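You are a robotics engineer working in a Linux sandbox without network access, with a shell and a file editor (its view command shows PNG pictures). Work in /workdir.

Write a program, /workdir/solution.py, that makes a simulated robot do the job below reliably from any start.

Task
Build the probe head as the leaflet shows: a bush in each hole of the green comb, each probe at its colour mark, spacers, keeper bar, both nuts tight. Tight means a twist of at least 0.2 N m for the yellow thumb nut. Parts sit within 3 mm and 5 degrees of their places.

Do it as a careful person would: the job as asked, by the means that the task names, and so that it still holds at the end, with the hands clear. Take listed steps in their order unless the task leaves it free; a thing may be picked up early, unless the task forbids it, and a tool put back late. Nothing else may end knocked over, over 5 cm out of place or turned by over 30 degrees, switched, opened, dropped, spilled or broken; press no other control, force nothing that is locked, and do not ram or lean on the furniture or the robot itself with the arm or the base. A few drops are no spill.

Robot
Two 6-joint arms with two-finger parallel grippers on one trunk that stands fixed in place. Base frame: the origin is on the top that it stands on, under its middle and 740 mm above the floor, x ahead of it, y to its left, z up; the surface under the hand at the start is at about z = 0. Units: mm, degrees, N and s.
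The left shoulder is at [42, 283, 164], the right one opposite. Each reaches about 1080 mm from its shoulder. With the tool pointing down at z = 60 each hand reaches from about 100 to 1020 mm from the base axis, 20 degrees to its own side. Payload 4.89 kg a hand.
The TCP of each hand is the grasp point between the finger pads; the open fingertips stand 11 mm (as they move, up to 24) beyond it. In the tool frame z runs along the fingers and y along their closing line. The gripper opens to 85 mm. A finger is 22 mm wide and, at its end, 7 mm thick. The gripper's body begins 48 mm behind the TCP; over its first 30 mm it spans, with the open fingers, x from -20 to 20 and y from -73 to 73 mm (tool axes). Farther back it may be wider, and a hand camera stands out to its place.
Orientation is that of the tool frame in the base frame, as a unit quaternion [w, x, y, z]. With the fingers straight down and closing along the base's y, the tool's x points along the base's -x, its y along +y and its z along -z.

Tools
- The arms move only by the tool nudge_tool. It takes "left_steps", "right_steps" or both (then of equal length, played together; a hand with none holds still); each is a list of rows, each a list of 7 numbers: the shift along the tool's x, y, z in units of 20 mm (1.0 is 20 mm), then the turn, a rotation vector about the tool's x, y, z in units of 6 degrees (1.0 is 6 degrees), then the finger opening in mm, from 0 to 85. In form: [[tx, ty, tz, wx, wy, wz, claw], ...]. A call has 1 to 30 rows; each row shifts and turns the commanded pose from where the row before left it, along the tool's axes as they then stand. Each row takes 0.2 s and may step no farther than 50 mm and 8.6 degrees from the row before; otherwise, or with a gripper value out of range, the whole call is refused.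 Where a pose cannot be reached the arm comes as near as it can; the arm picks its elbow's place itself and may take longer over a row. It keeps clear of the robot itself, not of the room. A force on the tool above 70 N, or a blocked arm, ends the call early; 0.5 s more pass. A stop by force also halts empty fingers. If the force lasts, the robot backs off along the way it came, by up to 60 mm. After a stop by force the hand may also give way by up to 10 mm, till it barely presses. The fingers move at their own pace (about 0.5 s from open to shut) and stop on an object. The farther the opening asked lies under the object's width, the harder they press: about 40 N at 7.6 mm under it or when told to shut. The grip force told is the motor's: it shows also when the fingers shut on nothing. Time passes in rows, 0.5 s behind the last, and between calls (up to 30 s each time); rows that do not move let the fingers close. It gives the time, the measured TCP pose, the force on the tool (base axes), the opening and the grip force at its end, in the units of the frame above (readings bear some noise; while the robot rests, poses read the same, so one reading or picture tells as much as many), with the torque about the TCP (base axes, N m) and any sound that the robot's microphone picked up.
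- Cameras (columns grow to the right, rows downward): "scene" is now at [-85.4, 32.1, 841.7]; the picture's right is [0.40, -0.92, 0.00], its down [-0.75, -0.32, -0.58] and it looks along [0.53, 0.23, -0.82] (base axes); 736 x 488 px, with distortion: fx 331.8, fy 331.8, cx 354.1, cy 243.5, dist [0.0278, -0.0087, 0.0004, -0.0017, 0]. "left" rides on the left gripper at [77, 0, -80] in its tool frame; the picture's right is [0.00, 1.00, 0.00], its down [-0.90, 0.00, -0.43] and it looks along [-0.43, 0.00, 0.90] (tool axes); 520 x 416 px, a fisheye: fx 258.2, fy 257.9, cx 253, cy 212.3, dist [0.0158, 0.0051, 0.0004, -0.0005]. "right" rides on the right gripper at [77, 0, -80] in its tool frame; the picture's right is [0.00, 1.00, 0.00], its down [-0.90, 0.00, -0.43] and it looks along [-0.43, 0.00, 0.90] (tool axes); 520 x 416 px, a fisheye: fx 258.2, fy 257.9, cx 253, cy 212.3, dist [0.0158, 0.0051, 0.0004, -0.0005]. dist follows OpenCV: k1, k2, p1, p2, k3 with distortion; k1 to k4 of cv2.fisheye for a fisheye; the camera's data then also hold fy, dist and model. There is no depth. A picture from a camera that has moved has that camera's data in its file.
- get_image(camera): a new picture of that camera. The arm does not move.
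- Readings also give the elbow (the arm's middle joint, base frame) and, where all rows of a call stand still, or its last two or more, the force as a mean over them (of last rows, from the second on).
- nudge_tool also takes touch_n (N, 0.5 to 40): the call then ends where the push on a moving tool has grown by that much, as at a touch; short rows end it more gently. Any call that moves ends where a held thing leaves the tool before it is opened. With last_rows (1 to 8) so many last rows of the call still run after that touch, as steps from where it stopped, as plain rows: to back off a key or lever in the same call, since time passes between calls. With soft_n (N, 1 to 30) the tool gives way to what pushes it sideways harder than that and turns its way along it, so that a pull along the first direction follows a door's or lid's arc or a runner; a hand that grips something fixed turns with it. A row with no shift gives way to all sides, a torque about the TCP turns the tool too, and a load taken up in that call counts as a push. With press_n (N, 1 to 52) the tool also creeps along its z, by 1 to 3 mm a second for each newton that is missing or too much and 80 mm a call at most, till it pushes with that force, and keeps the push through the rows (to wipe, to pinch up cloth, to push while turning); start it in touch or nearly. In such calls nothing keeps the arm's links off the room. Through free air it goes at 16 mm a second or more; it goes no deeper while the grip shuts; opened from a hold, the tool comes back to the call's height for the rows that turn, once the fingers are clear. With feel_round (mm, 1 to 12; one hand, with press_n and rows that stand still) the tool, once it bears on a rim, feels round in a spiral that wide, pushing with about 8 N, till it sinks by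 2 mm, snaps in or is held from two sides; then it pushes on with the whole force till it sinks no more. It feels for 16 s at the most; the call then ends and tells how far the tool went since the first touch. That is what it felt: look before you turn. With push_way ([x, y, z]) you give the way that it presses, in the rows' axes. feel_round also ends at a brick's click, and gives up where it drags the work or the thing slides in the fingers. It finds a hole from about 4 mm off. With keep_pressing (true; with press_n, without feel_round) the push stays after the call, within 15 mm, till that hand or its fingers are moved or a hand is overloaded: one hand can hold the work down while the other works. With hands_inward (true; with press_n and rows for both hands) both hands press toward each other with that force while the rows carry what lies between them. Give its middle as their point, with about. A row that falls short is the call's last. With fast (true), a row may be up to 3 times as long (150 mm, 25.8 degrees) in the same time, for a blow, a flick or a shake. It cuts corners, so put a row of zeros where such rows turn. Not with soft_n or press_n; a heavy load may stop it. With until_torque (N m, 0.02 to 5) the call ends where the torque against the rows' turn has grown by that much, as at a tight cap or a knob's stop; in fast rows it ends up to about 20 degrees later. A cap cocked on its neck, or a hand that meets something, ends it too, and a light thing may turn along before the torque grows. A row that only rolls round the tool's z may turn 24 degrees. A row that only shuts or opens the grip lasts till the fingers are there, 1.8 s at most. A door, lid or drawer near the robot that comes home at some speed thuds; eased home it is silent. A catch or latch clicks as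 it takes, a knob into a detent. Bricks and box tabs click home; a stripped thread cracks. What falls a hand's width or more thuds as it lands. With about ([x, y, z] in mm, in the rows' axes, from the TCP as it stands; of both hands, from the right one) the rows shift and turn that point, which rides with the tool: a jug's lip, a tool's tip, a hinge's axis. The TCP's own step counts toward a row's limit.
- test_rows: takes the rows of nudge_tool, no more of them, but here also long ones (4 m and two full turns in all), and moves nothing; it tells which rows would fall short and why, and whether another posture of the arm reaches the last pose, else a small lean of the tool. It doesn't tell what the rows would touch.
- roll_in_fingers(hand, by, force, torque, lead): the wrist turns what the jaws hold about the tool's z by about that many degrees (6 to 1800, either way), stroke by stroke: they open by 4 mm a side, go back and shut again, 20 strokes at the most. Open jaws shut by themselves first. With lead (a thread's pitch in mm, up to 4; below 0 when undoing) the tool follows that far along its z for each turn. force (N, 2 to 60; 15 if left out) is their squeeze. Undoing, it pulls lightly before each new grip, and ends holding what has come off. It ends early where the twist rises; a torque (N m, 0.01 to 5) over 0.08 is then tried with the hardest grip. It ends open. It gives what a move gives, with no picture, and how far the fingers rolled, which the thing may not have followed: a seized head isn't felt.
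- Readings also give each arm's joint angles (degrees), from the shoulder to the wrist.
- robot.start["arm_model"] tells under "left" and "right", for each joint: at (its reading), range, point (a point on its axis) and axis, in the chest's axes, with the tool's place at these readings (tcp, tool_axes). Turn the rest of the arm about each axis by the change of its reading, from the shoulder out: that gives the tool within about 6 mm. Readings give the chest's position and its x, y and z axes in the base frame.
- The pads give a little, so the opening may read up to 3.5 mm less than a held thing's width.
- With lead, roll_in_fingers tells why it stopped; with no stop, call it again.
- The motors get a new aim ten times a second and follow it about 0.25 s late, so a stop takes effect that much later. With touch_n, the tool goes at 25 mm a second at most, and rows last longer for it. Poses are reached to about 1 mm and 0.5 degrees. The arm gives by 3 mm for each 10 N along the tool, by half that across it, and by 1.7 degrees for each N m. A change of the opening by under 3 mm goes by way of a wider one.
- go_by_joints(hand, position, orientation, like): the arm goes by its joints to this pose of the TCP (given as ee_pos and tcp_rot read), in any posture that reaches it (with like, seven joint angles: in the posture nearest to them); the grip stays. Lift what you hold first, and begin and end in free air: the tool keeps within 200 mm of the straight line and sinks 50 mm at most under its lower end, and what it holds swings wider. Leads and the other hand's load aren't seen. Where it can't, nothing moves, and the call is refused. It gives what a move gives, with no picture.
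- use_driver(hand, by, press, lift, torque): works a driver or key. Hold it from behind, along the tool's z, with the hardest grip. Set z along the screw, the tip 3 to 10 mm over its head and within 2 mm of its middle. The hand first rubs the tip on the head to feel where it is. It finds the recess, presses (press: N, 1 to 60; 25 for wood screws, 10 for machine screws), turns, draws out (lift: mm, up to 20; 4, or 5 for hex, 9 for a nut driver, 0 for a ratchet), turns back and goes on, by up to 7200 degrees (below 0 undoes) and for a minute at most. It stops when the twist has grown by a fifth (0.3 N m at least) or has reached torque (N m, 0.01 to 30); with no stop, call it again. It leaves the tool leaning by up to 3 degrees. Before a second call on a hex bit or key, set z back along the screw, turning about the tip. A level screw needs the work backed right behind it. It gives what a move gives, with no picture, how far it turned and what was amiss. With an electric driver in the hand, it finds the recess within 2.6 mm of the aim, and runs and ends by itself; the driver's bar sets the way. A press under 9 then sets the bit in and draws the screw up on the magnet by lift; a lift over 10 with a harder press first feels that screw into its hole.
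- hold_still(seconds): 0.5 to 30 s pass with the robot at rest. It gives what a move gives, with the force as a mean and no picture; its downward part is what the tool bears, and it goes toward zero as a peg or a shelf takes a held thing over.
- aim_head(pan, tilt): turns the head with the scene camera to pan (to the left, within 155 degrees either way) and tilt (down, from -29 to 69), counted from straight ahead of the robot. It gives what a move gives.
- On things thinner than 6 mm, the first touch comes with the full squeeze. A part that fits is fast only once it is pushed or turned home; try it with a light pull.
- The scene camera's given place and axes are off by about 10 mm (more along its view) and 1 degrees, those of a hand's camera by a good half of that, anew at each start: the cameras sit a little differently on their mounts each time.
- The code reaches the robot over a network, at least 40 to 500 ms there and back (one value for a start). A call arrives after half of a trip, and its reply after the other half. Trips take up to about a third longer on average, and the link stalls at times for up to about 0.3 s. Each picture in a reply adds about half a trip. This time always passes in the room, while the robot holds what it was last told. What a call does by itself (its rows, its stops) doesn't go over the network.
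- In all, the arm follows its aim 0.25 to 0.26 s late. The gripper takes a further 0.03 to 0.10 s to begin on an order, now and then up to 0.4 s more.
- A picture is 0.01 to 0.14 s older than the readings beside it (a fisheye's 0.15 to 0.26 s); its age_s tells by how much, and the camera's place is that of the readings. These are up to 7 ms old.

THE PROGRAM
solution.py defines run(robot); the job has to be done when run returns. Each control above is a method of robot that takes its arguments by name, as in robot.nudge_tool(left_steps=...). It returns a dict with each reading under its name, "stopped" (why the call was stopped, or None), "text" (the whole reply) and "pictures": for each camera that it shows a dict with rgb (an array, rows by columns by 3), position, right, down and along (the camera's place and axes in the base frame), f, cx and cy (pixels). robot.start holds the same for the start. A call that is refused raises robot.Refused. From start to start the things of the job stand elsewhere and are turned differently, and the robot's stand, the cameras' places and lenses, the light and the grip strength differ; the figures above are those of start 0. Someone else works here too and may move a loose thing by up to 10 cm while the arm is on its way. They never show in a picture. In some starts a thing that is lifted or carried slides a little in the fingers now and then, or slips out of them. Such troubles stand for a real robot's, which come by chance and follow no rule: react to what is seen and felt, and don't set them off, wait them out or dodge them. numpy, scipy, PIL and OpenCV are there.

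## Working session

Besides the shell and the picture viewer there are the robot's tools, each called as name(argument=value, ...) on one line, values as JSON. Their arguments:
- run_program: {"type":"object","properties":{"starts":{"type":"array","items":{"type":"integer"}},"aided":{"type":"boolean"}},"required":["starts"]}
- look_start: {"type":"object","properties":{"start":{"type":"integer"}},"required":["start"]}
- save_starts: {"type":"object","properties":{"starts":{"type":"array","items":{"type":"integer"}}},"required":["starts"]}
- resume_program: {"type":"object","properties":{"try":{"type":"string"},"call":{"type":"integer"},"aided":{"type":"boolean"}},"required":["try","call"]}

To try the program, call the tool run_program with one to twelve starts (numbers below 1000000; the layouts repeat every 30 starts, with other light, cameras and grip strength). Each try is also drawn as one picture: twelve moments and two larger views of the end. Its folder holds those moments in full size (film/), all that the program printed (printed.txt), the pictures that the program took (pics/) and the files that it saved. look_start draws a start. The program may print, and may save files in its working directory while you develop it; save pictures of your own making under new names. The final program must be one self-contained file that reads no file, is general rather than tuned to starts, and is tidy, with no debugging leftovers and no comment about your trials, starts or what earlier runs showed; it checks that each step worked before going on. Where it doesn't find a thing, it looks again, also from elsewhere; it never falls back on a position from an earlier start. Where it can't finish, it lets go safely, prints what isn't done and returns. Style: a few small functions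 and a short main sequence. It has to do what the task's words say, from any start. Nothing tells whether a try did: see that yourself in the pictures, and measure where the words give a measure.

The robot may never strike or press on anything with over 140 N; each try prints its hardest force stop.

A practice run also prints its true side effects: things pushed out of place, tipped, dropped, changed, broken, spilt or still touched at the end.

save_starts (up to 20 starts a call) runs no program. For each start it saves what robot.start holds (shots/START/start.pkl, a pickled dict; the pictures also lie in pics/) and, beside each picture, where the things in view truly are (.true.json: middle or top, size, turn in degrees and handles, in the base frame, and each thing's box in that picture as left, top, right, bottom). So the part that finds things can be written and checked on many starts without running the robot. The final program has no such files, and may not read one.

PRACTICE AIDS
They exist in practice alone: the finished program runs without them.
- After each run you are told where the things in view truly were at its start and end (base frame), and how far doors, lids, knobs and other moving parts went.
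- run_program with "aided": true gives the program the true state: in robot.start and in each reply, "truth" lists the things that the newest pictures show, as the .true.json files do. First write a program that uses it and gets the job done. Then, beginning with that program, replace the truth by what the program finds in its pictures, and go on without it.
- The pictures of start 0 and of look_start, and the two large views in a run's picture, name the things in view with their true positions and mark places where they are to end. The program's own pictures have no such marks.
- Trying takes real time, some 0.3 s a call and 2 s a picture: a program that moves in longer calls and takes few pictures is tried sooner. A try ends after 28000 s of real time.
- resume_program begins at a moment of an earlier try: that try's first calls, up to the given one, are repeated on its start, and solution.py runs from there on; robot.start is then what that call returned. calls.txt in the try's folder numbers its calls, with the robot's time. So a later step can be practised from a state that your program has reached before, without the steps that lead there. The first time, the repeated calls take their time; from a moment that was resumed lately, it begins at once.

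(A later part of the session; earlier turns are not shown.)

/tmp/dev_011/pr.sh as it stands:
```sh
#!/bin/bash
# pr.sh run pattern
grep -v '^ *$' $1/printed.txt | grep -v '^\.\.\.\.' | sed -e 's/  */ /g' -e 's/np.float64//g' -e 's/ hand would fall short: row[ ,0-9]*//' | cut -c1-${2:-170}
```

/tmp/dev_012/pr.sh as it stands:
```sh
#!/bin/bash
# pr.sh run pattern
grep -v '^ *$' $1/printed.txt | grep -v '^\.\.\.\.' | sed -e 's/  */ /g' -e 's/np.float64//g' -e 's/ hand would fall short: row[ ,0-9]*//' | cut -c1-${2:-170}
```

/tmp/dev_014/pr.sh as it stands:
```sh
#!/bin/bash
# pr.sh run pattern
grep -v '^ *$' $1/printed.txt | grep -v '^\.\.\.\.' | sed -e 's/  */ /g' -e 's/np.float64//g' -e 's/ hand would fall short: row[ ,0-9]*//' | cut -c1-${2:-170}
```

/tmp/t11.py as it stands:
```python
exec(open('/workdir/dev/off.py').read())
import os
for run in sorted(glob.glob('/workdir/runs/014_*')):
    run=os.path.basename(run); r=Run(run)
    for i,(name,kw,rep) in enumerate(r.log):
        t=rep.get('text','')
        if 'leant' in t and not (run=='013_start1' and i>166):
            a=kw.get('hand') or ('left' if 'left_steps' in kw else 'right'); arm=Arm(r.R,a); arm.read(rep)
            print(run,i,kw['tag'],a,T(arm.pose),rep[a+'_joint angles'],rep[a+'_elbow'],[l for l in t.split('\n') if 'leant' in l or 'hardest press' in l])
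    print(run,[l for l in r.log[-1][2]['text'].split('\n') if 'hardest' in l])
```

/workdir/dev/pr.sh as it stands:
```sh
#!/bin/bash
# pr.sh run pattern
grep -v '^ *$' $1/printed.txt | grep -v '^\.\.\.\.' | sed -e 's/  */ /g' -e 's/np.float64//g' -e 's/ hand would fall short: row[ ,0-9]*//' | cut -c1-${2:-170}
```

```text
............................................................................................................................................................................................................................................................................................................................................................................................................................................................................................................................................................................................................................................................................................................................................................................................................................................................................................................................................................................................................................................................................................................................................................................................................................................................................................................................................................................................................................................................................................................................................................................................................................................................................................................................................................................................................................................................................................................................................................................

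start 36: the program ran to its end; ended at 1770 s after 1103 calls; force stops 0; side effects: none; picture: runs/015_start36/film.png
truly, at the start (base frame, mm): green probe comb middle [135.0, 131.0, 49.0], turned -9.0 degrees; insulating bush middle [268.0, 475.0, 29.0], turned -90.0 degrees; red contact probe middle [268.0, -105.0, 50.0], turned -90.0 degrees; insulating bush middle [268.0, 415.0, 29.0], turned -90.0 degrees; black contact probe middle [328.0, -105.0, 50.0], turned -90.0 degrees; insulating bush middle [268.0, 355.0, 29.0], turned -90.0 degrees; red contact probe middle [268.0, -165.0, 50.0], turned -90.0 degrees; insulating bush middle [374.0, 512.0, 19.0], turned 85.0 degrees; black contact probe middle [328.0, -165.0, 50.0], turned -90.0 degrees; insulating bush middle [368.0, 372.0, 19.0], turned 76.0 degrees; red contact probe middle [268.0, -225.0, 50.0], turned -90.0 degrees; insulating bush middle [387.0, 325.0, 19.0], turned 105.0 degrees; black contact probe middle [328.0, -225.0, 50.0], turned -90.0 degrees; keeper bar middle [198.0, 455.0, 22.0], turned -90.0 degrees; steel spacer middle [93.0, -93.0, 12.0], turned -145.0 degrees; steel spacer middle [188.0, -193.0, 20.0], turned 15.0 degrees
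truly, at the end (base frame, mm): green probe comb middle [222.0, 130.0, 49.0], turned -9.0 degrees; insulating bush middle [168.0, 139.0, 47.0], turned -121.0 degrees; red contact probe middle [204.0, 134.0, 62.0], turned -129.0 degrees; insulating bush middle [134.0, 145.0, 47.0], turned -129.0 degrees; black contact probe middle [311.0, 116.0, 62.0], turned -128.0 degrees; insulating bush middle [205.0, 133.0, 47.0], turned -106.0 degrees; red contact probe middle [134.0, 145.0, 62.0], turned -131.0 degrees; insulating bush middle [276.0, 122.0, 47.0], turned 36.0 degrees; black contact probe middle [168.0, 139.0, 62.0], turned -127.0 degrees; insulating bush middle [312.0, 116.0, 47.0], turned -120.0 degrees; red contact probe middle [276.0, 122.0, 62.0], turned -114.0 degrees; insulating bush middle [240.0, 127.0, 47.0], turned 93.0 degrees; black contact probe middle [240.0, 127.0, 62.0], turned -112.0 degrees; keeper bar middle [198.0, 455.0, 22.0], turned -90.0 degrees; steel spacer middle [348.0, 110.0, 68.0], turned 88.0 degrees; steel spacer middle [96.0, 149.0, 68.0], turned -32.0 degrees
reache
   #1053 test ['fetch']: left hand would fall short: row 27, 28, 29, 30 (row 27: the arm would meet the robot's body; short by 25.0 mm and 0.0 degrees; no clear posture reache
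   #1054 test ['fetch']: left hand would fall short: row 27, 28, 29, 30 (row 27: the arm would meet the robot's body; short by 25.0 mm and 0.0 degrees; no clear posture reache
Trying again: the left hand cannot get at the keeper bar.
#1062 1664s inspect None 
#1072 1683s survey  (9 cpu)
#1101 1735s survey  (42 cpu)
Not done: no keeper bar is in sight. Still to be fitted: keeper bar, nut, nut.
#1103 1770s cpu 383
............................................................................................................................................................................................................................................................................................................................................................................................................................................................................................................................................................................................................................................................................................................................................................................................................................................................................................................................................................................................................................................................................................................................................................................................................................................................................................................................................................................................................................................................................................................................................................................................................................................................................................................................................................................................................................................................................................................................................................................

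start 69: the program ran to its end; ended at 2178 s after 1142 calls; force stops 0; side effects: none; picture: runs/015_start69/film.png
truly, at the start (base frame, mm): green probe comb middle [208.0, 220.0, 49.0], turned 44.0 degrees; insulating bush middle [368.0, 575.0, 29.0], turned -90.0 degrees; red contact probe middle [368.0, -5.0, 50.0], turned -90.0 degrees; insulating bush middle [367.0, 454.0, 29.0], turned -19.0 degrees; black contact probe middle [428.0, -5.0, 50.0], turned -90.0 degrees; insulating bush middle [413.0, 358.0, 19.0], turned 101.0 degrees; red contact probe middle [368.0, -65.0, 50.0], turned -90.0 degrees; insulating bush middle [481.0, 597.0, 19.0], turned 98.0 degrees; black contact probe middle [428.0, -65.0, 50.0], turned -90.0 degrees; insulating bush middle [473.0, 513.0, 19.0], turned 69.0 degrees; red contact probe middle [368.0, -125.0, 50.0], turned -90.0 degrees; insulating bush middle [471.0, 425.0, 19.0], turned 175.0 degrees; black contact probe middle [428.0, -125.0, 50.0], turned -90.0 degrees; keeper bar middle [298.0, 555.0, 22.0], turned -90.0 degrees; steel spacer middle [246.0, -4.0, 8.0], turned -88.0 degrees; steel spacer middle [324.0, -96.0, 20.0], turned -65.0 degrees
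truly, at the end (base frame, mm): green probe comb middle [238.0, 203.0, 49.0], turned 43.0 degrees; insulating bush middle [199.0, 166.0, 47.0], turned -86.0 degrees; red contact probe middle [278.0, 241.0, 62.0], turned -78.0 degrees; insulating bush middle [171.0, 141.0, 47.0], turned -17.0 degrees; black contact probe middle [251.0, 214.0, 62.0], turned -89.0 degrees; insulating bush middle [251.0, 214.0, 47.0], turned 146.0 degrees; red contact probe middle [223.0, 190.0, 62.0], turned -84.0 degrees; insulating bush middle [223.0, 190.0, 47.0], turned 111.0 degrees; black contact probe middle [198.0, 167.0, 62.0], turned -64.0 degrees; insulating bush middle [278.0, 240.0, 47.0], turned 111.0 degrees; red contact probe middle [171.0, 141.0, 62.0], turned -61.0 degrees; insulating bush middle [302.0, 264.0, 47.0], turned -159.0 degrees; black contact probe middle [302.0, 264.0, 62.0], turned -73.0 degrees; keeper bar middle [252.0, 333.0, 11.0], turned -158.0 degrees; steel spacer middle [331.0, 291.0, 68.0], turned 20.0 degrees; steel spacer middle [145.0, 115.0, 68.0], turned -24.0 degrees
look_closely d [-0.1 -1.   0.4] s0.86 
#1120 2117s examine ('keeper bar [252.9 331.7   8.3] t33 s0.71', 'keeper bar [252.8 330.7   8.8] t33 s0.86') 
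Trying again: the right hand cannot get at the keeper bar.
#1127 2134s inspect None 
#1133 2143s survey keT32_78(252,332) 
#1139 2164s look_closely d [-0.3  1.7 -0.2] s0.87 
#1139 2164s examine ('keeper bar [253.1 330.2   8.9] t33 s0.79', 'keeper bar [252.8 331.9   8.7] t33 s0.87') 
Trying again: the left hand cannot get at the keeper bar.
Not done: the keeper bar could not be fitted. Still to be fitted: keeper bar, nut, nut.
#1142 2178s cpu 287
............................................................................................................................................................................................................................................................................................................................................................................................................................................................................................................................................................................................................................................................................................................................................................................................................................................................................................................................................................................................................................................................................................................................................................................................................................................................................................................................................................................................................................................................................................................................................................................................................................................................................................................................................................................................................................................................................................................................................................................

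start 75: the program ran to its end; ended at 1117 s after 574 calls; force stops 0; side effects: none; picture: runs/015_start75/film.png
truly, at the start (base frame, mm): green probe comb middle [314.0, 265.0, 49.0], turned -120.0 degrees; insulating bush middle [361.0, 633.0, 29.0], turned -87.0 degrees; red contact probe middle [368.0, 45.0, 50.0], turned -90.0 degrees; insulating bush middle [364.0, 573.0, 29.0], turned -87.0 degrees; black contact probe middle [428.0, 45.0, 50.0], turned -90.0 degrees; insulating bush middle [406.0, 482.0, 29.0], turned -128.0 degrees; red contact probe middle [368.0, -15.0, 50.0], turned -90.0 degrees; insulating bush middle [421.0, 636.0, 29.0], turned -87.0 degrees; black contact probe middle [428.0, -15.0, 50.0], turned -90.0 degrees; insulating bush middle [463.0, 579.0, 19.0], turned -156.0 degrees; red contact probe middle [368.0, -75.0, 50.0], turned -90.0 degrees; insulating bush middle [472.0, 425.0, 19.0], turned 26.0 degrees; black contact probe middle [428.0, -75.0, 50.0], turned -90.0 degrees; keeper bar middle [292.0, 609.0, 22.0], turned -87.0 degrees; steel spacer middle [278.0, 65.0, 20.0], turned -138.0 degrees; steel spacer middle [320.0, 15.0, 20.0], turned 135.0 degrees
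truly, at the end (base frame, mm): green probe comb middle [313.0, 265.0, 49.0], turned -120.0 degrees; red contact probe middle [323.0, 279.0, 62.0], turned -79.0 degrees; insulating bush middle [359.0, 342.0, 47.0], turned -79.0 degrees; black contact probe middle [305.0, 249.0, 62.0], turned -65.0 degrees; red contact probe middle [359.0, 342.0, 62.0], turned -65.0 degrees; black contact probe middle [268.0, 187.0, 62.0], turned -65.0 degrees; insulating bush middle [268.0, 187.0, 47.0], turned -97.0 degrees; red contact probe middle [286.0, 218.0, 62.0], turned -64.0 degrees; black contact probe middle [342.0, 312.0, 62.0], turned -61.0 degrees; keeper bar middle [313.0, 265.0, 84.0], turned -121.0 degrees; steel spacer middle [249.0, 155.0, 68.0], turned -130.0 degrees; yellow thumb nut middle [378.0, 375.0, 96.0], turned 104.0 degrees; yellow thumb nut middle [249.0, 155.0, 96.0], turned -66.0 degrees; teal t-shirt middle [330.0, -428.0, 48.0], its own corners (two of the hem, then the upper outer ends) [[339.0, -522.0, 7.0], [312.0, -418.0, 6.0], [460.0, -509.0, 16.0], [271.0, -497.0, 5.0]], the middle of its top edge [363.0, -318.0, 9.0], 12% lying open; laundry bin middle [353.0, -420.0, 45.0], turned 0.0 degrees; probe kit board middle [358.0, -55.0, 27.0], turned -90.0 degrees
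nce the first touch: [0.8, 1.3, -2.3] | stopped in row 5 (left hand): it sank and bears again, or is held from two sides; the commanded pose is now the measured one
   #567 1017s ['screw_down'] roll_ z 120.6 [-0.3  0.1 -0.5] fingers rolled: 1140.0 | strokes: 7
   #568 1102s ['screw_down'] roll_ z 116.7 [ 0.  -1.   0.5] fingers rolled: 1019.0 | strokes: 9 | stopped: the twist at the wrist rose to the torque asked for
#568 1102s screw_down ('[248.6 154.  117.1] yaw -90 p -0.4 l -0.7', [-128, 128]) 
#571 1105s inspect nut [249.5 154.1  87.3] t0 s0.69 
The probe head is built.
#574 1117s cpu 101
.........................................................................................................................................................................................................................................................................................................................................................................................................................................................................................................................................................................................................................................................................................................................................................................................................................................................................................................................................................................................................................................................................................................................................................................................................................................................................................................................................................................................................................................................................................................................................................................................................................................................................................................................................................................................................................................................................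...................................................................................................

start 38: the program ran to its end; ended at 1391 s after 688 calls; force stops 0; side effects: none; picture: runs/015_start38/film.png
truly, at the start (base frame, mm): green probe comb middle [221.0, 165.0, 49.0], turned 168.0 degrees; insulating bush middle [368.0, 525.0, 29.0], turned -90.0 degrees; red contact probe middle [368.0, -55.0, 50.0], turned -90.0 degrees; insulating bush middle [368.0, 465.0, 29.0], turned -90.0 degrees; black contact probe middle [428.0, -55.0, 50.0], turned -90.0 degrees; insulating bush middle [368.0, 405.0, 29.0], turned -90.0 degrees; red contact probe middle [368.0, -115.0, 50.0], turned -90.0 degrees; insulating bush middle [468.0, 540.0, 19.0], turned -58.0 degrees; black contact probe middle [428.0, -115.0, 50.0], turned -90.0 degrees; insulating bush middle [461.0, 463.0, 29.0], turned -150.0 degrees; red contact probe middle [368.0, -175.0, 50.0], turned -90.0 degrees; insulating bush middle [488.0, 328.0, 19.0], turned 105.0 degrees; black contact probe middle [428.0, -175.0, 50.0], turned -90.0 degrees; keeper bar middle [298.0, 505.0, 22.0], turned -90.0 degrees; steel spacer middle [239.0, -87.0, 12.0], turned 14.0 degrees; steel spacer middle [316.0, -154.0, 20.0], turned 144.0 degrees
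truly, at the end (base frame, mm): green probe comb middle [242.0, 135.0, 49.0], turned 167.0 degrees; insulating bush middle [330.0, 115.0, 47.0], turned -125.0 degrees; insulating bush middle [295.0, 123.0, 47.0], turned -125.0 degrees; red contact probe middle [330.0, 115.0, 62.0], turned -172.0 degrees; black contact probe middle [155.0, 155.0, 62.0], turned -116.0 degrees; keeper bar middle [242.0, 135.0, 84.0], turned 167.0 degrees; steel spacer middle [367.0, 107.0, 68.0], turned 107.0 degrees; yellow thumb nut middle [117.0, 164.0, 96.0], turned -79.0 degrees; yellow thumb nut middle [367.0, 106.0, 96.0], turned -48.0 degrees; teal t-shirt middle [330.0, -528.0, 48.0], its own corners (two of the hem, then the upper outer ends) [[339.0, -622.0, 7.0], [312.0, -518.0, 6.0], [460.0, -609.0, 16.0], [271.0, -597.0, 5.0]], the middle of its top edge [363.0, -418.0, 9.0], 12% lying open; laundry bin middle [353.0, -520.0, 45.0], turned 0.0 degrees; probe kit board middle [358.0, -154.0, 27.0], turned -90.0 degrees; probe head leaflet middle [594.0, -74.0, 133.0], turned -88.0 degrees
, or is held from two sides; the commanded pose is now the measured one
   #680 1286s ['screw_down'] roll_ z 122.9 [-0.1 -0.1 -0.8] fingers rolled: 1080.0 | strokes: 7
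   #681 1354s ['screw_down'] roll_ z 119.6 [-0.5 -0.3 -0.1] fingers rolled: 1090.0 | strokes: 7
   #682 1375s ['screw_down'] roll_ z 119.2 [-0.1 -0.1 -0.2] fingers rolled: 21.0 | strokes: 2 | stopped: the twist at the wrist rose to the torque asked for
#682 1375s screw_down ('[117.4 163.7 119.6] yaw -56 p 0.5 l -0.1', [-128, 128]) 
#685 1378s inspect nut [118.1 162.9  87.3] t0 s0.64 
The probe head is built.
#688 1391s cpu 145
............................................................................................................................................................................................................................................................................................................................................................................................................................................................................................................................................................................................................................................................................................................................................................................................................................................................................................................................................................................................................................................................................................................................................................................................................................................................................................................................................................................................................................................................................................................................................................................................................................................................................................................................................................................................................................................................................................................................................................................

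start 47: the program ran to its end; ended at 1173 s after 575 calls; force stops 0; side effects: none; picture: runs/015_start47/film.png
truly, at the start (base frame, mm): green probe comb middle [263.0, 179.0, 49.0], turned -170.0 degrees; insulating bush middle [368.0, 575.0, 29.0], turned -90.0 degrees; red contact probe middle [368.0, -5.0, 50.0], turned -90.0 degrees; insulating bush middle [368.0, 515.0, 29.0], turned -90.0 degrees; black contact probe middle [428.0, -5.0, 50.0], turned -90.0 degrees; insulating bush middle [368.0, 455.0, 29.0], turned -90.0 degrees; red contact probe middle [368.0, -65.0, 50.0], turned -90.0 degrees; insulating bush middle [467.0, 570.0, 19.0], turned 141.0 degrees; black contact probe middle [428.0, -65.0, 50.0], turned -90.0 degrees; insulating bush middle [469.0, 498.0, 19.0], turned 102.0 degrees; red contact probe middle [368.0, -125.0, 50.0], turned -90.0 degrees; insulating bush middle [486.0, 418.0, 19.0], turned 59.0 degrees; black contact probe middle [428.0, -125.0, 50.0], turned -90.0 degrees; keeper bar middle [298.0, 555.0, 22.0], turned -90.0 degrees; steel spacer middle [260.0, 35.0, 20.0], turned -130.0 degrees; steel spacer middle [120.0, -19.0, 12.0], turned -3.0 degrees
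truly, at the end (base frame, mm): green probe comb middle [263.0, 178.0, 49.0], turned -170.0 degrees; red contact probe middle [210.0, 169.0, 62.0], turned -125.0 degrees; black contact probe middle [245.0, 176.0, 62.0], turned -123.0 degrees; red contact probe middle [352.0, 194.0, 62.0], turned -112.0 degrees; black contact probe middle [316.0, 188.0, 62.0], turned -108.0 degrees; red contact probe middle [281.0, 182.0, 62.0], turned -100.0 degrees; black contact probe middle [174.0, 163.0, 62.0], turned -35.0 degrees; keeper bar middle [262.0, 178.0, 84.0], turned -170.0 degrees; yellow thumb nut middle [137.0, 157.0, 96.0], turned 172.0 degrees; yellow thumb nut middle [389.0, 200.0, 96.0], turned -144.0 degrees; teal t-shirt middle [330.0, -478.0, 48.0], its own corners (two of the hem, then the upper outer ends) [[339.0, -572.0, 7.0], [312.0, -468.0, 6.0], [460.0, -559.0, 16.0], [271.0, -547.0, 5.0]], the middle of its top edge [363.0, -368.0, 9.0], 12% lying open; laundry bin middle [353.0, -470.0, 45.0], turned 0.0 degrees; probe kit board middle [358.0, -105.0, 27.0], turned -90.0 degrees
in, or is held from two sides; the commanded pose is now the measured one
   #568 1071s ['screw_down'] roll_ z 121.7 [-0.5  0.5  0.1] fingers rolled: 990.0 | strokes: 7
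   #569 1130s ['screw_down'] roll_ z 118.3 [ 0.9 -0.9 -0.5] fingers rolled: 900.0 | strokes: 6
   #570 1165s ['screw_down'] roll_ z 118.4 [-0.4  0.2  0.4] fingers rolled: 299.0 | strokes: 4 | stopped: the twist at the wrist rose to the torque asked for
#570 1165s screw_down ('[136.6 157.  118.4] yaw 14 p 0.3 l -0.3', [-128, 128]) 
#573 1167s inspect nut [137.7 156.6  87.5] t0 s0.64 
The probe head is built.
#575 1173s cpu 110
............................................................................................................................................................................................................................................................................................................................................................................................................................................................................................................................................................................................................................................................................................................................................................................................................................................................................................................................................................................................................................................................................................................................................................................................................................................................................................................................................................................................................................................................................................................................................................................................................................................................................................................................................................................................................................................................................................................................................................................

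start 40: the program ran to its end; ended at 1859 s after 846 calls; force stops 0; side effects: none; picture: runs/015_start40/film.png
truly, at the start (base frame, mm): green probe comb middle [247.0, 152.0, 49.0], turned -148.0 degrees; insulating bush middle [391.0, 508.0, 29.0], turned -47.0 degrees; red contact probe middle [368.0, -105.0, 50.0], turned -90.0 degrees; insulating bush middle [368.0, 415.0, 29.0], turned -90.0 degrees; black contact probe middle [428.0, -105.0, 50.0], turned -90.0 degrees; insulating bush middle [368.0, 355.0, 29.0], turned -90.0 degrees; red contact probe middle [368.0, -165.0, 50.0], turned -90.0 degrees; insulating bush middle [473.0, 517.0, 19.0], turned 1.0 degrees; black contact probe middle [428.0, -165.0, 50.0], turned -90.0 degrees; insulating bush middle [487.0, 414.0, 19.0], turned 48.0 degrees; red contact probe middle [368.0, -225.0, 50.0], turned -90.0 degrees; insulating bush middle [431.0, 243.0, 19.0], turned -68.0 degrees; black contact probe middle [428.0, -225.0, 50.0], turned -90.0 degrees; keeper bar middle [298.0, 455.0, 22.0], turned -90.0 degrees; steel spacer middle [285.0, -67.0, 20.0], turned 48.0 degrees; steel spacer middle [203.0, -135.0, 12.0], turned 30.0 degrees
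truly, at the end (base frame, mm): green probe comb middle [246.0, 153.0, 49.0], turned -149.0 degrees; red contact probe middle [261.0, 162.0, 62.0], turned -89.0 degrees; insulating bush middle [322.0, 198.0, 47.0], turned -85.0 degrees; black contact probe middle [167.0, 107.0, 62.0], turned 17.0 degrees; red contact probe middle [322.0, 199.0, 62.0], turned -75.0 degrees; black contact probe middle [292.0, 180.0, 62.0], turned -75.0 degrees; red contact probe middle [199.0, 126.0, 62.0], turned -74.0 degrees; black contact probe middle [230.0, 144.0, 62.0], turned -62.0 degrees; keeper bar middle [246.0, 153.0, 84.0], turned -149.0 degrees; yellow thumb nut middle [356.0, 218.0, 96.0], turned 9.0 degrees; yellow thumb nut middle [135.0, 88.0, 96.0], turned 98.0 degrees; teal t-shirt middle [330.0, -578.0, 48.0], its own corners (two of the hem, then the upper outer ends) [[339.0, -672.0, 7.0], [312.0, -568.0, 6.0], [460.0, -659.0, 16.0], [271.0, -647.0, 5.0]], the middle of its top edge [363.0, -468.0, 9.0], 12% lying open; laundry bin middle [353.0, -570.0, 45.0], turned 0.0 degrees; probe kit board middle [358.0, -205.0, 27.0], turned -90.0 degrees; probe head leaflet middle [592.0, -114.0, 133.0], turned -93.0 degrees
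since the first touch: [0.0, 0.0, 0.0] | stopped in row 5 (left hand): it sank and bears again, or is held from two sides; the commanded pose is now the measured one
   #839 1765s ['screw_down'] roll_ z 120.5 [ 0.8  0.3 -1.6] fingers rolled: 1140.0 | strokes: 7
   #840 1841s ['screw_down'] roll_ z 117.4 [ 0.1  0.2 -0.6] fingers rolled: 1031.0 | strokes: 8 | stopped: the twist at the wrist rose to the torque asked for
#840 1841s screw_down ('[134.5  87.  118.6] yaw -119 p 0.4 l 0.8', [-128, 128]) 
#843 1844s inspect nut [135.   88.   86.9] t0 s0.72 
The probe head is built.
#846 1859s cpu 214
.........................................................................................................................................................................................................................................................................................................................................................................................................................................................................................................................................................................................................................................................................................................................................................................................................................................................................................................................................................................................................................................................................................................................................................................................................................................................................................................................................................................................................................................................................................................................................................................................................................................................................................................................................................................................................................................................................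...................................................................................................

start 31: the program ran to its end; ended at 1914 s after 1175 calls; force stops 0; side effects: none; picture: runs/015_start31/film.png
truly, at the start (base frame, mm): green probe comb middle [244.0, 66.0, 49.0], turned -8.0 degrees; insulating bush middle [350.0, 515.0, 27.0], turned -83.0 degrees; red contact probe middle [318.0, -105.0, 50.0], turned -90.0 degrees; insulating bush middle [318.0, 415.0, 29.0], turned -90.0 degrees; black contact probe middle [378.0, -105.0, 50.0], turned -90.0 degrees; insulating bush middle [337.0, 296.0, 19.0], turned 159.0 degrees; red contact probe middle [318.0, -165.0, 50.0], turned -90.0 degrees; insulating bush middle [426.0, 538.0, 10.0], turned 151.0 degrees; black contact probe middle [378.0, -165.0, 50.0], turned -90.0 degrees; insulating bush middle [443.0, 440.0, 19.0], turned -14.0 degrees; red contact probe middle [318.0, -225.0, 50.0], turned -90.0 degrees; insulating bush middle [418.0, 280.0, 10.0], turned 99.0 degrees; black contact probe middle [378.0, -225.0, 50.0], turned -90.0 degrees; keeper bar middle [248.0, 455.0, 22.0], turned -90.0 degrees; steel spacer middle [109.0, -51.0, 12.0], turned -17.0 degrees; steel spacer middle [245.0, -129.0, 20.0], turned 170.0 degrees
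truly, at the end (base frame, mm): green probe comb middle [243.0, 64.0, 49.0], turned -8.0 degrees; insulating bush middle [260.0, 62.0, 47.0], turned -143.0 degrees; red contact probe middle [296.0, 57.0, 62.0], turned -129.0 degrees; black contact probe middle [260.0, 62.0, 62.0], turned -127.0 degrees; insulating bush middle [225.0, 66.0, 47.0], turned 150.0 degrees; red contact probe middle [225.0, 66.0, 62.0], turned -125.0 degrees; insulating bush middle [331.0, 52.0, 47.0], turned -29.0 degrees; black contact probe middle [189.0, 72.0, 62.0], turned -112.0 degrees; insulating bush middle [296.0, 57.0, 47.0], turned -42.0 degrees; black contact probe middle [331.0, 52.0, 62.0], turned -111.0 degrees; keeper bar middle [242.0, 64.0, 84.0], turned 172.0 degrees; steel spacer middle [369.0, 47.0, 68.0], turned 132.0 degrees; yellow thumb nut middle [370.0, 47.0, 96.0], turned -53.0 degrees; yellow thumb nut middle [116.0, 82.0, 96.0], turned -178.0 degrees; teal t-shirt middle [280.0, -578.0, 48.0], its own corners (two of the hem, then the upper outer ends) [[289.0, -672.0, 7.0], [262.0, -568.0, 6.0], [410.0, -659.0, 16.0], [221.0, -647.0, 5.0]], the middle of its top edge [313.0, -468.0, 9.0], 12% lying open; laundry bin middle [303.0, -570.0, 45.0], turned 0.0 degrees
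 is held from two sides; the commanded pose is now the measured one
   #1167 1808s ['screw_down'] roll_ z 120.5 [0.2 0.4 0.6] fingers rolled: 1080.0 | strokes: 7
   #1168 1876s ['screw_down'] roll_ z 117.8 [-0.1  0.2  0.8] fingers rolled: 1005.0 | strokes: 7
   #1169 1899s ['screw_down'] roll_ z 117.6 [ 0.5 -0.5  0. ] fingers rolled: 100.0 | strokes: 3 | stopped: the twist at the wrist rose to the torque asked for
#1169 1899s screw_down ('[370.1  47.8 118. ] yaw 13 p -0.5 l -0.6', [-128, 128]) 
#1172 1902s inspect nut [370.4  47.5  87.8] t0 s0.65 
The probe head is built.
#1175 1914s cpu 251
.........................................................................................................................................................................................................................................................................................................................................................................................................................................................................................................................................................................................................................................................................................................................................................................................................................................................................................................................................................................................................................................................................................................................................................................................................................................................................................................................................................................................................................................................................................................................................................................................................................................................................................................................................................................................................................................................................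...................................................................................................
```

```bash
cd /workdir; export OMP_NUM_THREADS=1; cp -r dev /tmp/dev_015; sed -i 's/014_/015_/' /tmp/t11.py; python /tmp/t11.py | cut -c1-250 | grep -v '\[\]$'; for s in 6 39 45 41 32 36 69 75 38 47 40 31; do echo "== $s: $(grep 'Trying again' runs/015_start$s/printed.txt | sed 's/Trying again: //' | sort | uniq -c | tr -s ' ' | tr '\n' ';')"; done; dev/pr.sh runs/015_start39 150 | awk '/=== nut 128/{f=1} f' | grep -v "look_at_held" | head -44
```

```text
015_start36 804 add/survey right [ -89. -166.  198.] yaw 149 p -7 l -0 [98.6, -26.0, 0.0, 130.7, 100.1, 95.8, -50.5] [81.3, -603.9, 545.3] ['the right upper arm leant on something, up to 25 N']
015_start36 805 add/inspect right [ -89. -166.  198.] yaw 149 p -7 l -0 [98.6, -26.0, 0.0, 130.7, 100.1, 95.7, -50.5] [81.3, -603.9, 545.3] ['the right upper arm leant on something, up to 10 N']
015_start36 807 add/survey right [-124.  -66.  197.] yaw 167 p -7 l 0 [101.7, -9.4, 0.0, 120.5, 108.2, 96.2, -65.4] [67.3, -492.8, 583.4] ['the right upper arm leant on something, up to 7 N']
015_start36 817 add/survey right [-120. -176.  194.] yaw 164 p -14 l -0 [109.8, -20.5, 0.0, 128.2, 99.6, 101.3, -53.7] [104.8, -566.6, 561.5] ['the right upper arm leant on something, up to 72 N', 'hardest press of base, trunk or arm so far: 69 N']
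015_start36 ['hardest press of base, trunk or arm so far: 69 N']
== 6:  1 the black probe slipped out of the fingers.; 1 the left hand cannot get at the keeper bar.; 1 the left hand cannot get at the nut.; 1 the left hand was stopped on its way.; 1 the nut slipped out of the fingers.; 1 the right hand cannot get at the keeper bar.; 4 the right hand cannot get at the nut.;
== 39:  1 the left hand cannot get at the nut.; 1 the red probe slipped out of the fingers.; 19 the right arm cannot get out of the way.; 1 the right hand cannot get at the nut.;
== 45:  1 the bush is not where it was seen.; 1 the nut did not go in.; 1 the right hand cannot get at the nut.;
== 41:  1 the keeper bar did not go in.; 1 the left hand cannot get at the spacer.; 2 the nut has turned in the fingers.; 1 the right hand cannot get at the spacer.;
== 32:  1 the left hand cannot get at the nut.; 1 the nut did not go in.; 1 the red probe did not go in.; 1 the red probe slipped out of the fingers.; 1 the right hand cannot get at the nut.;
== 36:  1 the fingers met something beside the keeper bar.; 3 the left hand cannot get at the keeper bar.; 1 the right arm cannot get out of the way.; 3 the right hand cannot get at the keeper bar.; 2 the right hand was stopped on its way.;
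== 69:  1 the keeper bar slipped out of the fingers.; 10 the left hand cannot get at the keeper bar.; 9 the right hand cannot get at the keeper bar.;
== 75:  1 the right hand cannot get at the nut.;
== 38:  1 the keeper bar did not go in.; 1 the left hand cannot get at the nut.; 1 the left hand was stopped on its way.; 1 the right hand cannot get at the nut.;
== 47:  1 the black probe slipped out of the fingers.; 1 the bush is not where it was seen.;
== 40:  1 the black probe slipped out of the fingers.; 1 the left hand was stopped on its way.; 1 the right hand cannot get at the nut.;
== 31:  1 the fingers met something beside the keeper bar.; 1 the fingers met something beside the nut.; 1 the keeper bar slipped out of the fingers.; 3 the left hand cannot get at the nut.; 1 the left hand was stopped on its way.; 3 the right hand cannot get at the nut.; 1 the spacer is not where it was seen.;
#685 1464s add =========== nut 128
#689 1472s look_closely d [-0.2 0. 0. ] s0.71 
#689 1472s examine ('nut [ 280.1 -266.4 -0.3] t0 s0.49', 'nut [ 278.2 -259.9 5.4] t39 s0.71') 
#691 1472s pick ('right', 'nut [ 278.2 -259.9 5.4] t39 s0.71', '[ 280.4 -267.1 32.7] yaw -73 p 0.0 l 0.0')
#694 1479s look_closely d [ 1.1 -0.8 -0. ] s0.64 
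#697 1484s look_closely d [-0.2 -0.7 -0.4] s0.68 
#700 1489s pick ('held [ 7.5 -0. 27.4] r [ 0. 38.7 0. ] s0.00', 24.8) 
#700 1489s put_down (1, array([170., -20., 0.]), (1.0))
 #706 1506s ['put_down'] nudge z 26.7 [0.7 0. 0. ] stopped in row 7 (right hand): TOUCH
Trying again: the right arm cannot get out of the way.
#710 1514s inspect None 
#710 1514s survey nu90(169,-19) 
Trying again: the right arm cannot get out of the way.
#711 1518s inspect None 
#711 1518s survey nu90(169,-19) 
Trying again: the right arm cannot get out of the way.
#712 1521s inspect None 
#712 1521s survey nu90(169,-19) 
Trying again: the right arm cannot get out of the way.
#713 1524s inspect None 
#713 1524s survey nu90(169,-19) 
Trying again: the right arm cannot get out of the way.
#714 1528s inspect None 
#714 1528s survey nu90(169,-19) 
Trying again: the right arm cannot get out of the way.
#715 1531s inspect None 
#715 1531s survey nu90(169,-19) 
Trying again: the right arm cannot get out of the way.
#716 1535s inspect None 
#716 1535s survey nu90(169,-19) 
Trying again: the right arm cannot get out of the way.
#717 1540s inspect None 
#717 1540s survey nu90(169,-19) 
Trying again: the right arm cannot get out of the way.
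#718 1544s inspect None 
#718 1544s survey nu90(169,-19) 
Trying again: the right arm cannot get out of the way.
#719 1549s inspect None 
#719 1549s survey nu90(169,-19) 
Trying again: the right arm cannot get out of the way.
#720 1554s inspect None 
#720 1554s survey nu90(169,-19) 
Trying again: the right arm cannot get out of the way.
#721 1558s inspect None 
```

```bash
cd /workdir; ls; ls dev; wc -l dev/p*.py; cat dev/p1_geom.py dev/p2_shapes.py
```

```text
dev
pics
runs
shots
solution.py
start0
tools_show.py
ba.py
base0.py
build.sh
cam.py
combfit.py
crop.py
data1.py
ed.py
exp.py
f.sh
mont.py
mounts.pkl
off.py
only.py
ortho.py
p1_geom.py
p2_shapes.py
p3_sight.py
p4_arm.py
p5_bench.py
p6_job.py
pr.sh
st.py
state.py
t_cal.py
t_survey.py
tail.py
   76 dev/p1_geom.py
  223 dev/p2_shapes.py
  353 dev/p3_sight.py
  136 dev/p4_arm.py
  233 dev/p5_bench.py
  440 dev/p6_job.py
 1461 total
"""Builds the probe head of the leaflet: bushes, probes, spacers, keeper bar and thumb nuts."""
import contextlib
import copy
import functools
import itertools

import cv2
import numpy as np
from scipy.ndimage import maximum_filter
from scipy.optimize import least_squares
from scipy.spatial.transform import Rotation

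inv, norm = np.linalg.inv, np.linalg.norm


class GiveUp(Exception):
    """The job cannot be carried on."""


class Mishap(Exception):
    """A step went wrong; it may be tried again after a fresh look."""


# ---------------------------------------------------------------- frames (4 x 4; mm, degrees)

def frame(pos=(0, 0, 0), turn=(0, 0, 0)):
    pose = np.eye(4)
    pose[:3, :3] = Rotation.from_rotvec(np.radians(turn)).as_matrix()
    pose[:3, 3] = pos
    return pose


def flat(x, y, yaw=0, z=0):
    return frame((x, y, z), (0, 0, yaw))


def raised(pose, by):
    pose = pose.copy()
    pose[2, 3] += by
    return pose


def apply(pose, points):
    return points @ np.swapaxes(pose[..., :3, :3], -1, -2) + pose[..., None, :3, 3]


def bearing(vector):
    return np.degrees(np.arctan2(vector[1], vector[0]))


def along(angle):
    return np.array([np.cos(np.radians(angle)), np.sin(np.radians(angle))])


def wrap(angle):
    return (angle + 180) % 360 - 180


def unit(vectors):
    return vectors / (norm(vectors, axis=-1, keepdims=True) + 1e-9)


def tool_pose(pos, yaw, pitch=0, lean=0):
    """Fingers down, camera behind them as seen along yaw; pitch swings the fingers forward and lean to the left."""
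    return frame(pos, (0, 0, yaw)) @ frame(turn=(lean, 0, 0)) @ frame(turn=(0, 180 - pitch, 0))


def attitude(tool):
    """The tool's yaw, pitch and lean."""
    yaw, level = bearing(tool[:3, 1]) - 90, norm(tool[:2, 1])
    return yaw, bearing((-tool[2, 2] / level, tool[:2, 2] @ along(yaw))), bearing((level, tool[2, 1]))


def first(candidates, test, limit=None):
    return next(filter(test, itertools.islice(candidates, limit)), None)


# ---------------------------------------------------------------- shapes

def box(x, y, bottom, top, half_x, half_y):
    return x, y, bottom, top, half_x, half_y, 0


def rod(x, y, bottom, top, radius):
    return x, y, bottom, top, 0, 0, radius


def ring(x, y, z, radius):
    """Points on a level circle, each followed by its tangent."""
    a = np.linspace(0, 2 * np.pi, int(8 + 1.4 * radius), endpoint=False)
    return np.c_[x + radius * np.cos(a), y + radius * np.sin(a), z + 0 * a, -np.sin(a), np.cos(a), 0 * a]


def border(x, y, z, half_x, half_y):
    """Points on a level rectangle, each followed by its tangent."""
    def spread(half):
        return np.linspace(-1, 1, int(2 * np.sqrt(half)) - 1)[:, None] * (half - 2.5)
    return np.vstack([[x, y + s * half_y, z, 1, 0, 0] + spread(half_x) * np.eye(6)[0] for s in (-1, 1)] +
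                     [[x + s * half_x, y, z, 0, 1, 0] + spread(half_y) * np.eye(6)[1] for s in (-1, 1)])


class Shape:
    """Boxes and upright rods with holes and marks drawn on them, and more solids around them to keep clear of."""

    def __init__(self, solids, drawn=(), around=()):
        self.solids, self.bulk, self.drawn = np.array(solids, float), np.array([*solids, *around], float), drawn
        lines, flanks = list(drawn), [np.zeros((0, 4))]
        for x, y, bottom, top, half_x, half_y, radius in solids:
            if radius:
                lines += [ring(x, y, z, radius) for z in (bottom, top) if radius > 5]
                heights = np.linspace(bottom, top, int((top - bottom) / 3.5) + 3)[1:-1]
                flanks += [[[x, y, z, side * radius] for z in heights for side in (-1, 1)]]
            else:
                lines.append(border(x, y, top, half_x, half_y))
        self.lines, self.flanks = np.vstack(lines), np.vstack(flanks)

    def plus(self, other, x, z):
        """This shape with another one standing on it, which takes up room and hides edges but adds none."""
        shape, added = copy.copy(self), other.solids + (x, 0, z, z, 0, 0, 0)
        shape.solids, shape.bulk = np.vstack([self.solids, added]), np.vstack([self.bulk, added])
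        return shape

    def edges(self, eye):
        """The edge points that an eye sees, and their tangents (all in the shape's own frame)."""
        centre, radius = self.flanks[:, :2], self.flanks[:, 3:]
        toward = eye[:2] - centre
        lean = radius / np.maximum(norm(toward, axis=1, keepdims=True), np.abs(radius))
        rim = centre + radius * (lean * unit(toward) + np.sqrt(1 - lean ** 2) * unit(toward)[:, ::-1] * (-1, 1))
        flanks = np.c_[rim, self.flanks[:, 2], np.tile((0, 0, 1), (len(rim), 1))]
        edges = np.vstack([self.lines, flanks])
        edges = edges[~self.hides(edges[:, :3], eye)]
        return edges[:, :3], edges[:, 3:]

    def hides(self, points, eye, swell=-0.25):
        """Whether the shape stands between each point and the eye."""
        x, y, bottom, top, half_x, half_y, radius = self.solids.T
        half = np.c_[half_x + radius, half_y + radius, (top - bottom) / 2] + swell
        start, way = points[:, None] - np.c_[x, y, (top + bottom) / 2], (eye - points)[:, None] + 1e-9
        ends = np.stack([(-half - start) / way, (half - start) / way])
        enter, leave = ends.min(0).max(-1).clip(0), ends.max(0).min(-1).clip(None, 1)
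        nearest = np.clip(-(start * way)[..., :2].sum(-1) / (way[..., :2] ** 2).sum(-1), enter, leave)
        inside = norm((start + nearest[..., None] * way)[..., :2], axis=-1) < radius + swell
        return ((enter < leave) & (inside | (radius == 0))).any(1)

    def gap(self, points):
        """Distance of each point from the shape; below zero inside it."""
        x, y, bottom, top, half_x, half_y, radius = self.bulk.T
        dx, dy = np.abs(points[:, :1] - x) - half_x, np.abs(points[:, 1:2] - y) - half_y
        sideways = np.hypot(dx.clip(0), dy.clip(0)) + np.maximum(dx, dy).clip(None, 0) - radius
        return np.maximum(sideways, np.maximum(bottom - points[:, 2:], points[:, 2:] - top)).min(1)

    @functools.cache
    def skin(self, step):
        """Points spread over the surface."""
        points = []
        for x, y, bottom, top, half_x, half_y, radius in self.solids:
            half = np.array([half_x + radius, half_y + radius, (top - bottom) / 2])
            grid = np.stack(np.meshgrid(*[np.linspace(-1, 1, int(2 * h / step) + 2) for h in half]), -1).reshape(-1, 3)
            grid = grid[np.abs(grid).max(1) == 1]
            if radius:
                grid[:, :2] = unit(grid[:, :2]) * np.abs(grid[:, :2]).max(1, keepdims=True)
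            points.append(grid * half + (x, y, (top + bottom) / 2))
        return np.vstack(points)


class Gleaming(Shape):
    """A bright rod that lies with its -x side up: it shows a streak where it mirrors the light from above."""

    def edges(self, eye):
        points, tangents = super().edges(eye)
        _, _, bottom, top, _, _, radius = self.solids[0]
        mirror = bearing(unit(eye[:2]) + (-1, 0))
        streak = [(*radius * along(mirror + side), z) for side in (-16, 16) for z in np.linspace(bottom + 2, top - 2, 12)]
        return np.vstack([points, streak]), np.vstack([tangents, np.tile((0, 0, 1), (len(streak), 1))])


class Thing:
    """A shape at a pose; the loose parts also have a kind."""

    def __init__(self, shape, pose, kind=None, score=0):
        self.shape, self.pose, self.kind, self.score = shape, pose, kind, score

    def at(self, pose, score=0):
        return Thing(self.shape, pose, self.kind, score)

    def gap(self, points):
        return self.shape.gap(apply(inv(self.pose), points))

    def skin(self, step):
        return apply(self.pose, self.shape.skin(step))

    def edges(self, eye):
        points, tangents = self.shape.edges((inv(self.pose) @ (*eye, 1))[:3])
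        return apply(self.pose, points), tangents @ self.pose[:3, :3].T

    @property
    def middle(self):
        """The middle of its widest piece."""
        solids = self.shape.solids
        return (self.pose @ (0, 0, solids[solids[:, 5:].sum(1).argmax(), 2:4].mean(), 1))[:3]

    @property
    def is_upright(self):
        return self.pose[2, 2] > 0.995


def fingertip(opening):
    """How far the fingertips stand beyond the TCP."""
    return np.interp(opening, (35, 50, 60, 85), (24, 21, 19, 11))


def hand_shape(opening):
    """The gripper with its camera, in the tool frame."""
    tip, half = fingertip(opening), opening / 2
    fingers = [part for side in (-1, 1) for part in (
        box(0, side * (half + 4), tip - 14, tip, 11, 4),
        box(0, side * (half + 7), tip - 38, tip - 14, 11, 7),
        box(0, side * (half + 16), tip - 56, tip - 38, 15, 16))]
    return Shape(fingers + [box(0, 0, -90, -48, 20, max(half + 32, 66)), rod(0, 0, -200, -70, 40),
                            box(69, 0, -110, -66, 31, 22), box(-48, 0, -130, -90, 10, 20)])


@functools.cache
def hand_skin(opening):
    return hand_shape(opening).skin(8)


HOLES, STUDS = (-90, -54, -18, 18, 54, 90), (-128, 128)
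COMB_TOP, STUD_TOP, MARK_Y = 56, 98, -17.7
COMB = Shape([box(0, 0, 16, COMB_TOP, 146, 22), box(0, 0, 0, 16, 147.2, 49)] +
             [rod(x, 0, COMB_TOP, STUD_TOP, 4) for x in STUDS],
             [ring(x, 0, COMB_TOP, 8.2) for x in HOLES] + [border(x, MARK_Y, COMB_TOP, 7, 3.7) for x in HOLES] +
             [border(0, 0, 16, 146, 22)] + [ring(x, y, 16, 4.5) for x in (-136.5, 136.5) for y in (-38, 38)] +
             [ring(x, 0, z, 4) for x in STUDS for z in (COMB_TOP, STUD_TOP)],
             around=[box(0, 36, 16, 39, 97, 14)])
SOCKETS = [(x, y) for x in (-30, 30) for y in (-60, 0, 60)]
BAR_RESTS = [box(-100, y, 8, 18, 22, 7) for y in (-10, 90)]
LEAD_TRAYS = [box(203, 0, 0, 5, 100, 450), box(224, 0, 5, 9, 100, 450)]
BUSH_RACK = Shape([box(0, 0, 8, 38, 55, 85), box(-40, 40, 0, 8, 100, 150)], [ring(x, y, 38, 8.5) for x, y in SOCKETS],
                  around=BAR_RESTS + LEAD_TRAYS)
LEAFLET = [box(171 + 0.58 * z, 52, z, z + 20, 80, 225) for z in range(0, 280, 20)]
BIN, WALLS = box(-30, -395, 0, 100, 165, 100), [box(430, 0, 0, 900, 100, 1500), box(0, -605, 0, 900, 1500, 100)]
PROBE_RACK = Shape([box(0, 0, 8, 54, 55, 85), box(-40, -40, 0, 8, 100, 150)], [ring(x, y, 54, 8.5) for x, y in SOCKETS],
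                   around=[*LEAFLET, BIN, *WALLS])
SHOULDER = Shape([box(117, 0, 95, 232, 118, 66), rod(0, 0, 0, 232, 95)])
MAST = Thing(Shape([rod(0, 0, 0, 110, 45), rod(0, 0, 110, 160, 62), rod(-35, 0, 160, 800, 45)]), np.eye(4))


class Kind:
    """A sort of part, with z up its axis from the foot, which goes in first.

    It is gripped at the height grip. Its foot meets the comb at the height mouth and ends at the height seat.
    For some of its solids, paint gives two tints between which their colour lies."""

    def __init__(self, name, shape, grip, mouth, seat, paint):
        self.name, self.shape, self.grip, self.mouth, self.seat, self.paint = name, shape, grip, mouth, seat, paint
        self.length, widths = shape.solids[-1, 3], 2 * shape.solids[:, 5:].sum(1)
        self.width, self.foot_width, self.shank = widths.max(), widths[0], shape.solids[widths.argmax(), 2]
        self.head = Shape(shape.solids[widths.argmax():], [line for line in shape.drawn if line[0, 2] > 0])
        self.least_score = 0.2 if {BRASS, YELLOW} & set(paint.values()) else 0.3

    def seated(self, pose):
        """The part as it shows with its shank in a hole."""
        return Thing(self.head, pose, self)

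    def standing(self, floor):
        ways = [frame((0, 0, floor)), frame((0, 0, floor + self.length), (0, 180, 0))]
        return [Thing(self.shape, pose, self) for pose in ways[:2 if self.shank else 1] if self.length < 50]

    def lying(self, floor):
        radius = (self.foot_width if self.shank > self.length / 2 else self.width) / 2
        pose = frame((-self.length / 2, 0, floor + radius), (0, bearing((self.width / 2 - radius, self.shank or 1)), 0))
        shape = Gleaming(self.shape.solids, self.shape.drawn) if self is SPACER else self.shape
        return [Thing(shape, flat(0, 0, yaw) @ pose, self)
                for yaw in range(0, 360 if self.shank else 180, 12 if self.length < 50 else 6)]

    @property
    def rests(self):
        """The poses in which it can rest on the bench, the upright one first."""
        return [np.eye(4)] if self is BAR else [part.pose for part in self.standing(0) + self.lying(0)[:1]]


def tube(bore, *solids):
    return Shape(solids, [ring(0, 0, z, bore) for z in (0, solids[-1][3])])


CREAM, STEEL = ((-0.03, -0.4, -0.9), (0.35, 0.06, 2)), ((-0.12, -0.13, -1.1), (0.2, 0.2, 1))
RED, BLACK = ((0.4, -0.4, -3), (2.5, 0.5, 0.3)), ((-0.2, -0.3, -3), (0.3, 0.4, -0.45))
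YELLOW, BRASS = ((0, -2.5, -1), (0.6, -0.4, 2)), ((0, -1.5, -1.2), (0.5, -0.25, 1))
BUSH = Kind("bush", tube(5, rod(0, 0, 0, 28, 8), rod(0, 0, 28, 38, 12)), 33.5, COMB_TOP, 28, {1: CREAM})
PROBE = Shape([rod(0, 0, 0, 44, 4), rod(0, 0, 44, 58, 8.1), rod(0, 0, 58, 71, 3.2), rod(0, 0, 71, 79, 4)], [ring(0, 0, 0, 4)])
RED_PROBE = Kind("red probe", PROBE, 51, 66, 22, {1: RED, 3: BRASS})
BLACK_PROBE = Kind("black probe", PROBE, 51, 66, 22, {1: BLACK, 3: BRASS})
SPACER = Kind("spacer", tube(4.6, rod(0, 0, 0, 24, 9)), 17, STUD_TOP, COMB_TOP, {0: STEEL})
NUT = Kind("nut", tube(4.2, rod(0, 0, 0, 4, 9), rod(0, 0, 4, 16, 13.8)), 12, STUD_TOP, 88, {1: YELLOW})
BAR = Kind("keeper bar", Shape([box(0, 0, 0, 8, 142, 15)], [ring(x, 0, 8, 5.5) for x in HOLES] +
                               [ring(x, 0, 8, 4.5) for x in STUDS]), 5, STUD_TOP, 80, {})
PLACES = {BUSH: HOLES, RED_PROBE: HOLES, BLACK_PROBE: HOLES, SPACER: STUDS, BAR: (0,), NUT: STUDS}
RACKED = {BUSH_RACK: (BUSH,), PROBE_RACK: (RED_PROBE, BLACK_PROBE)}
```

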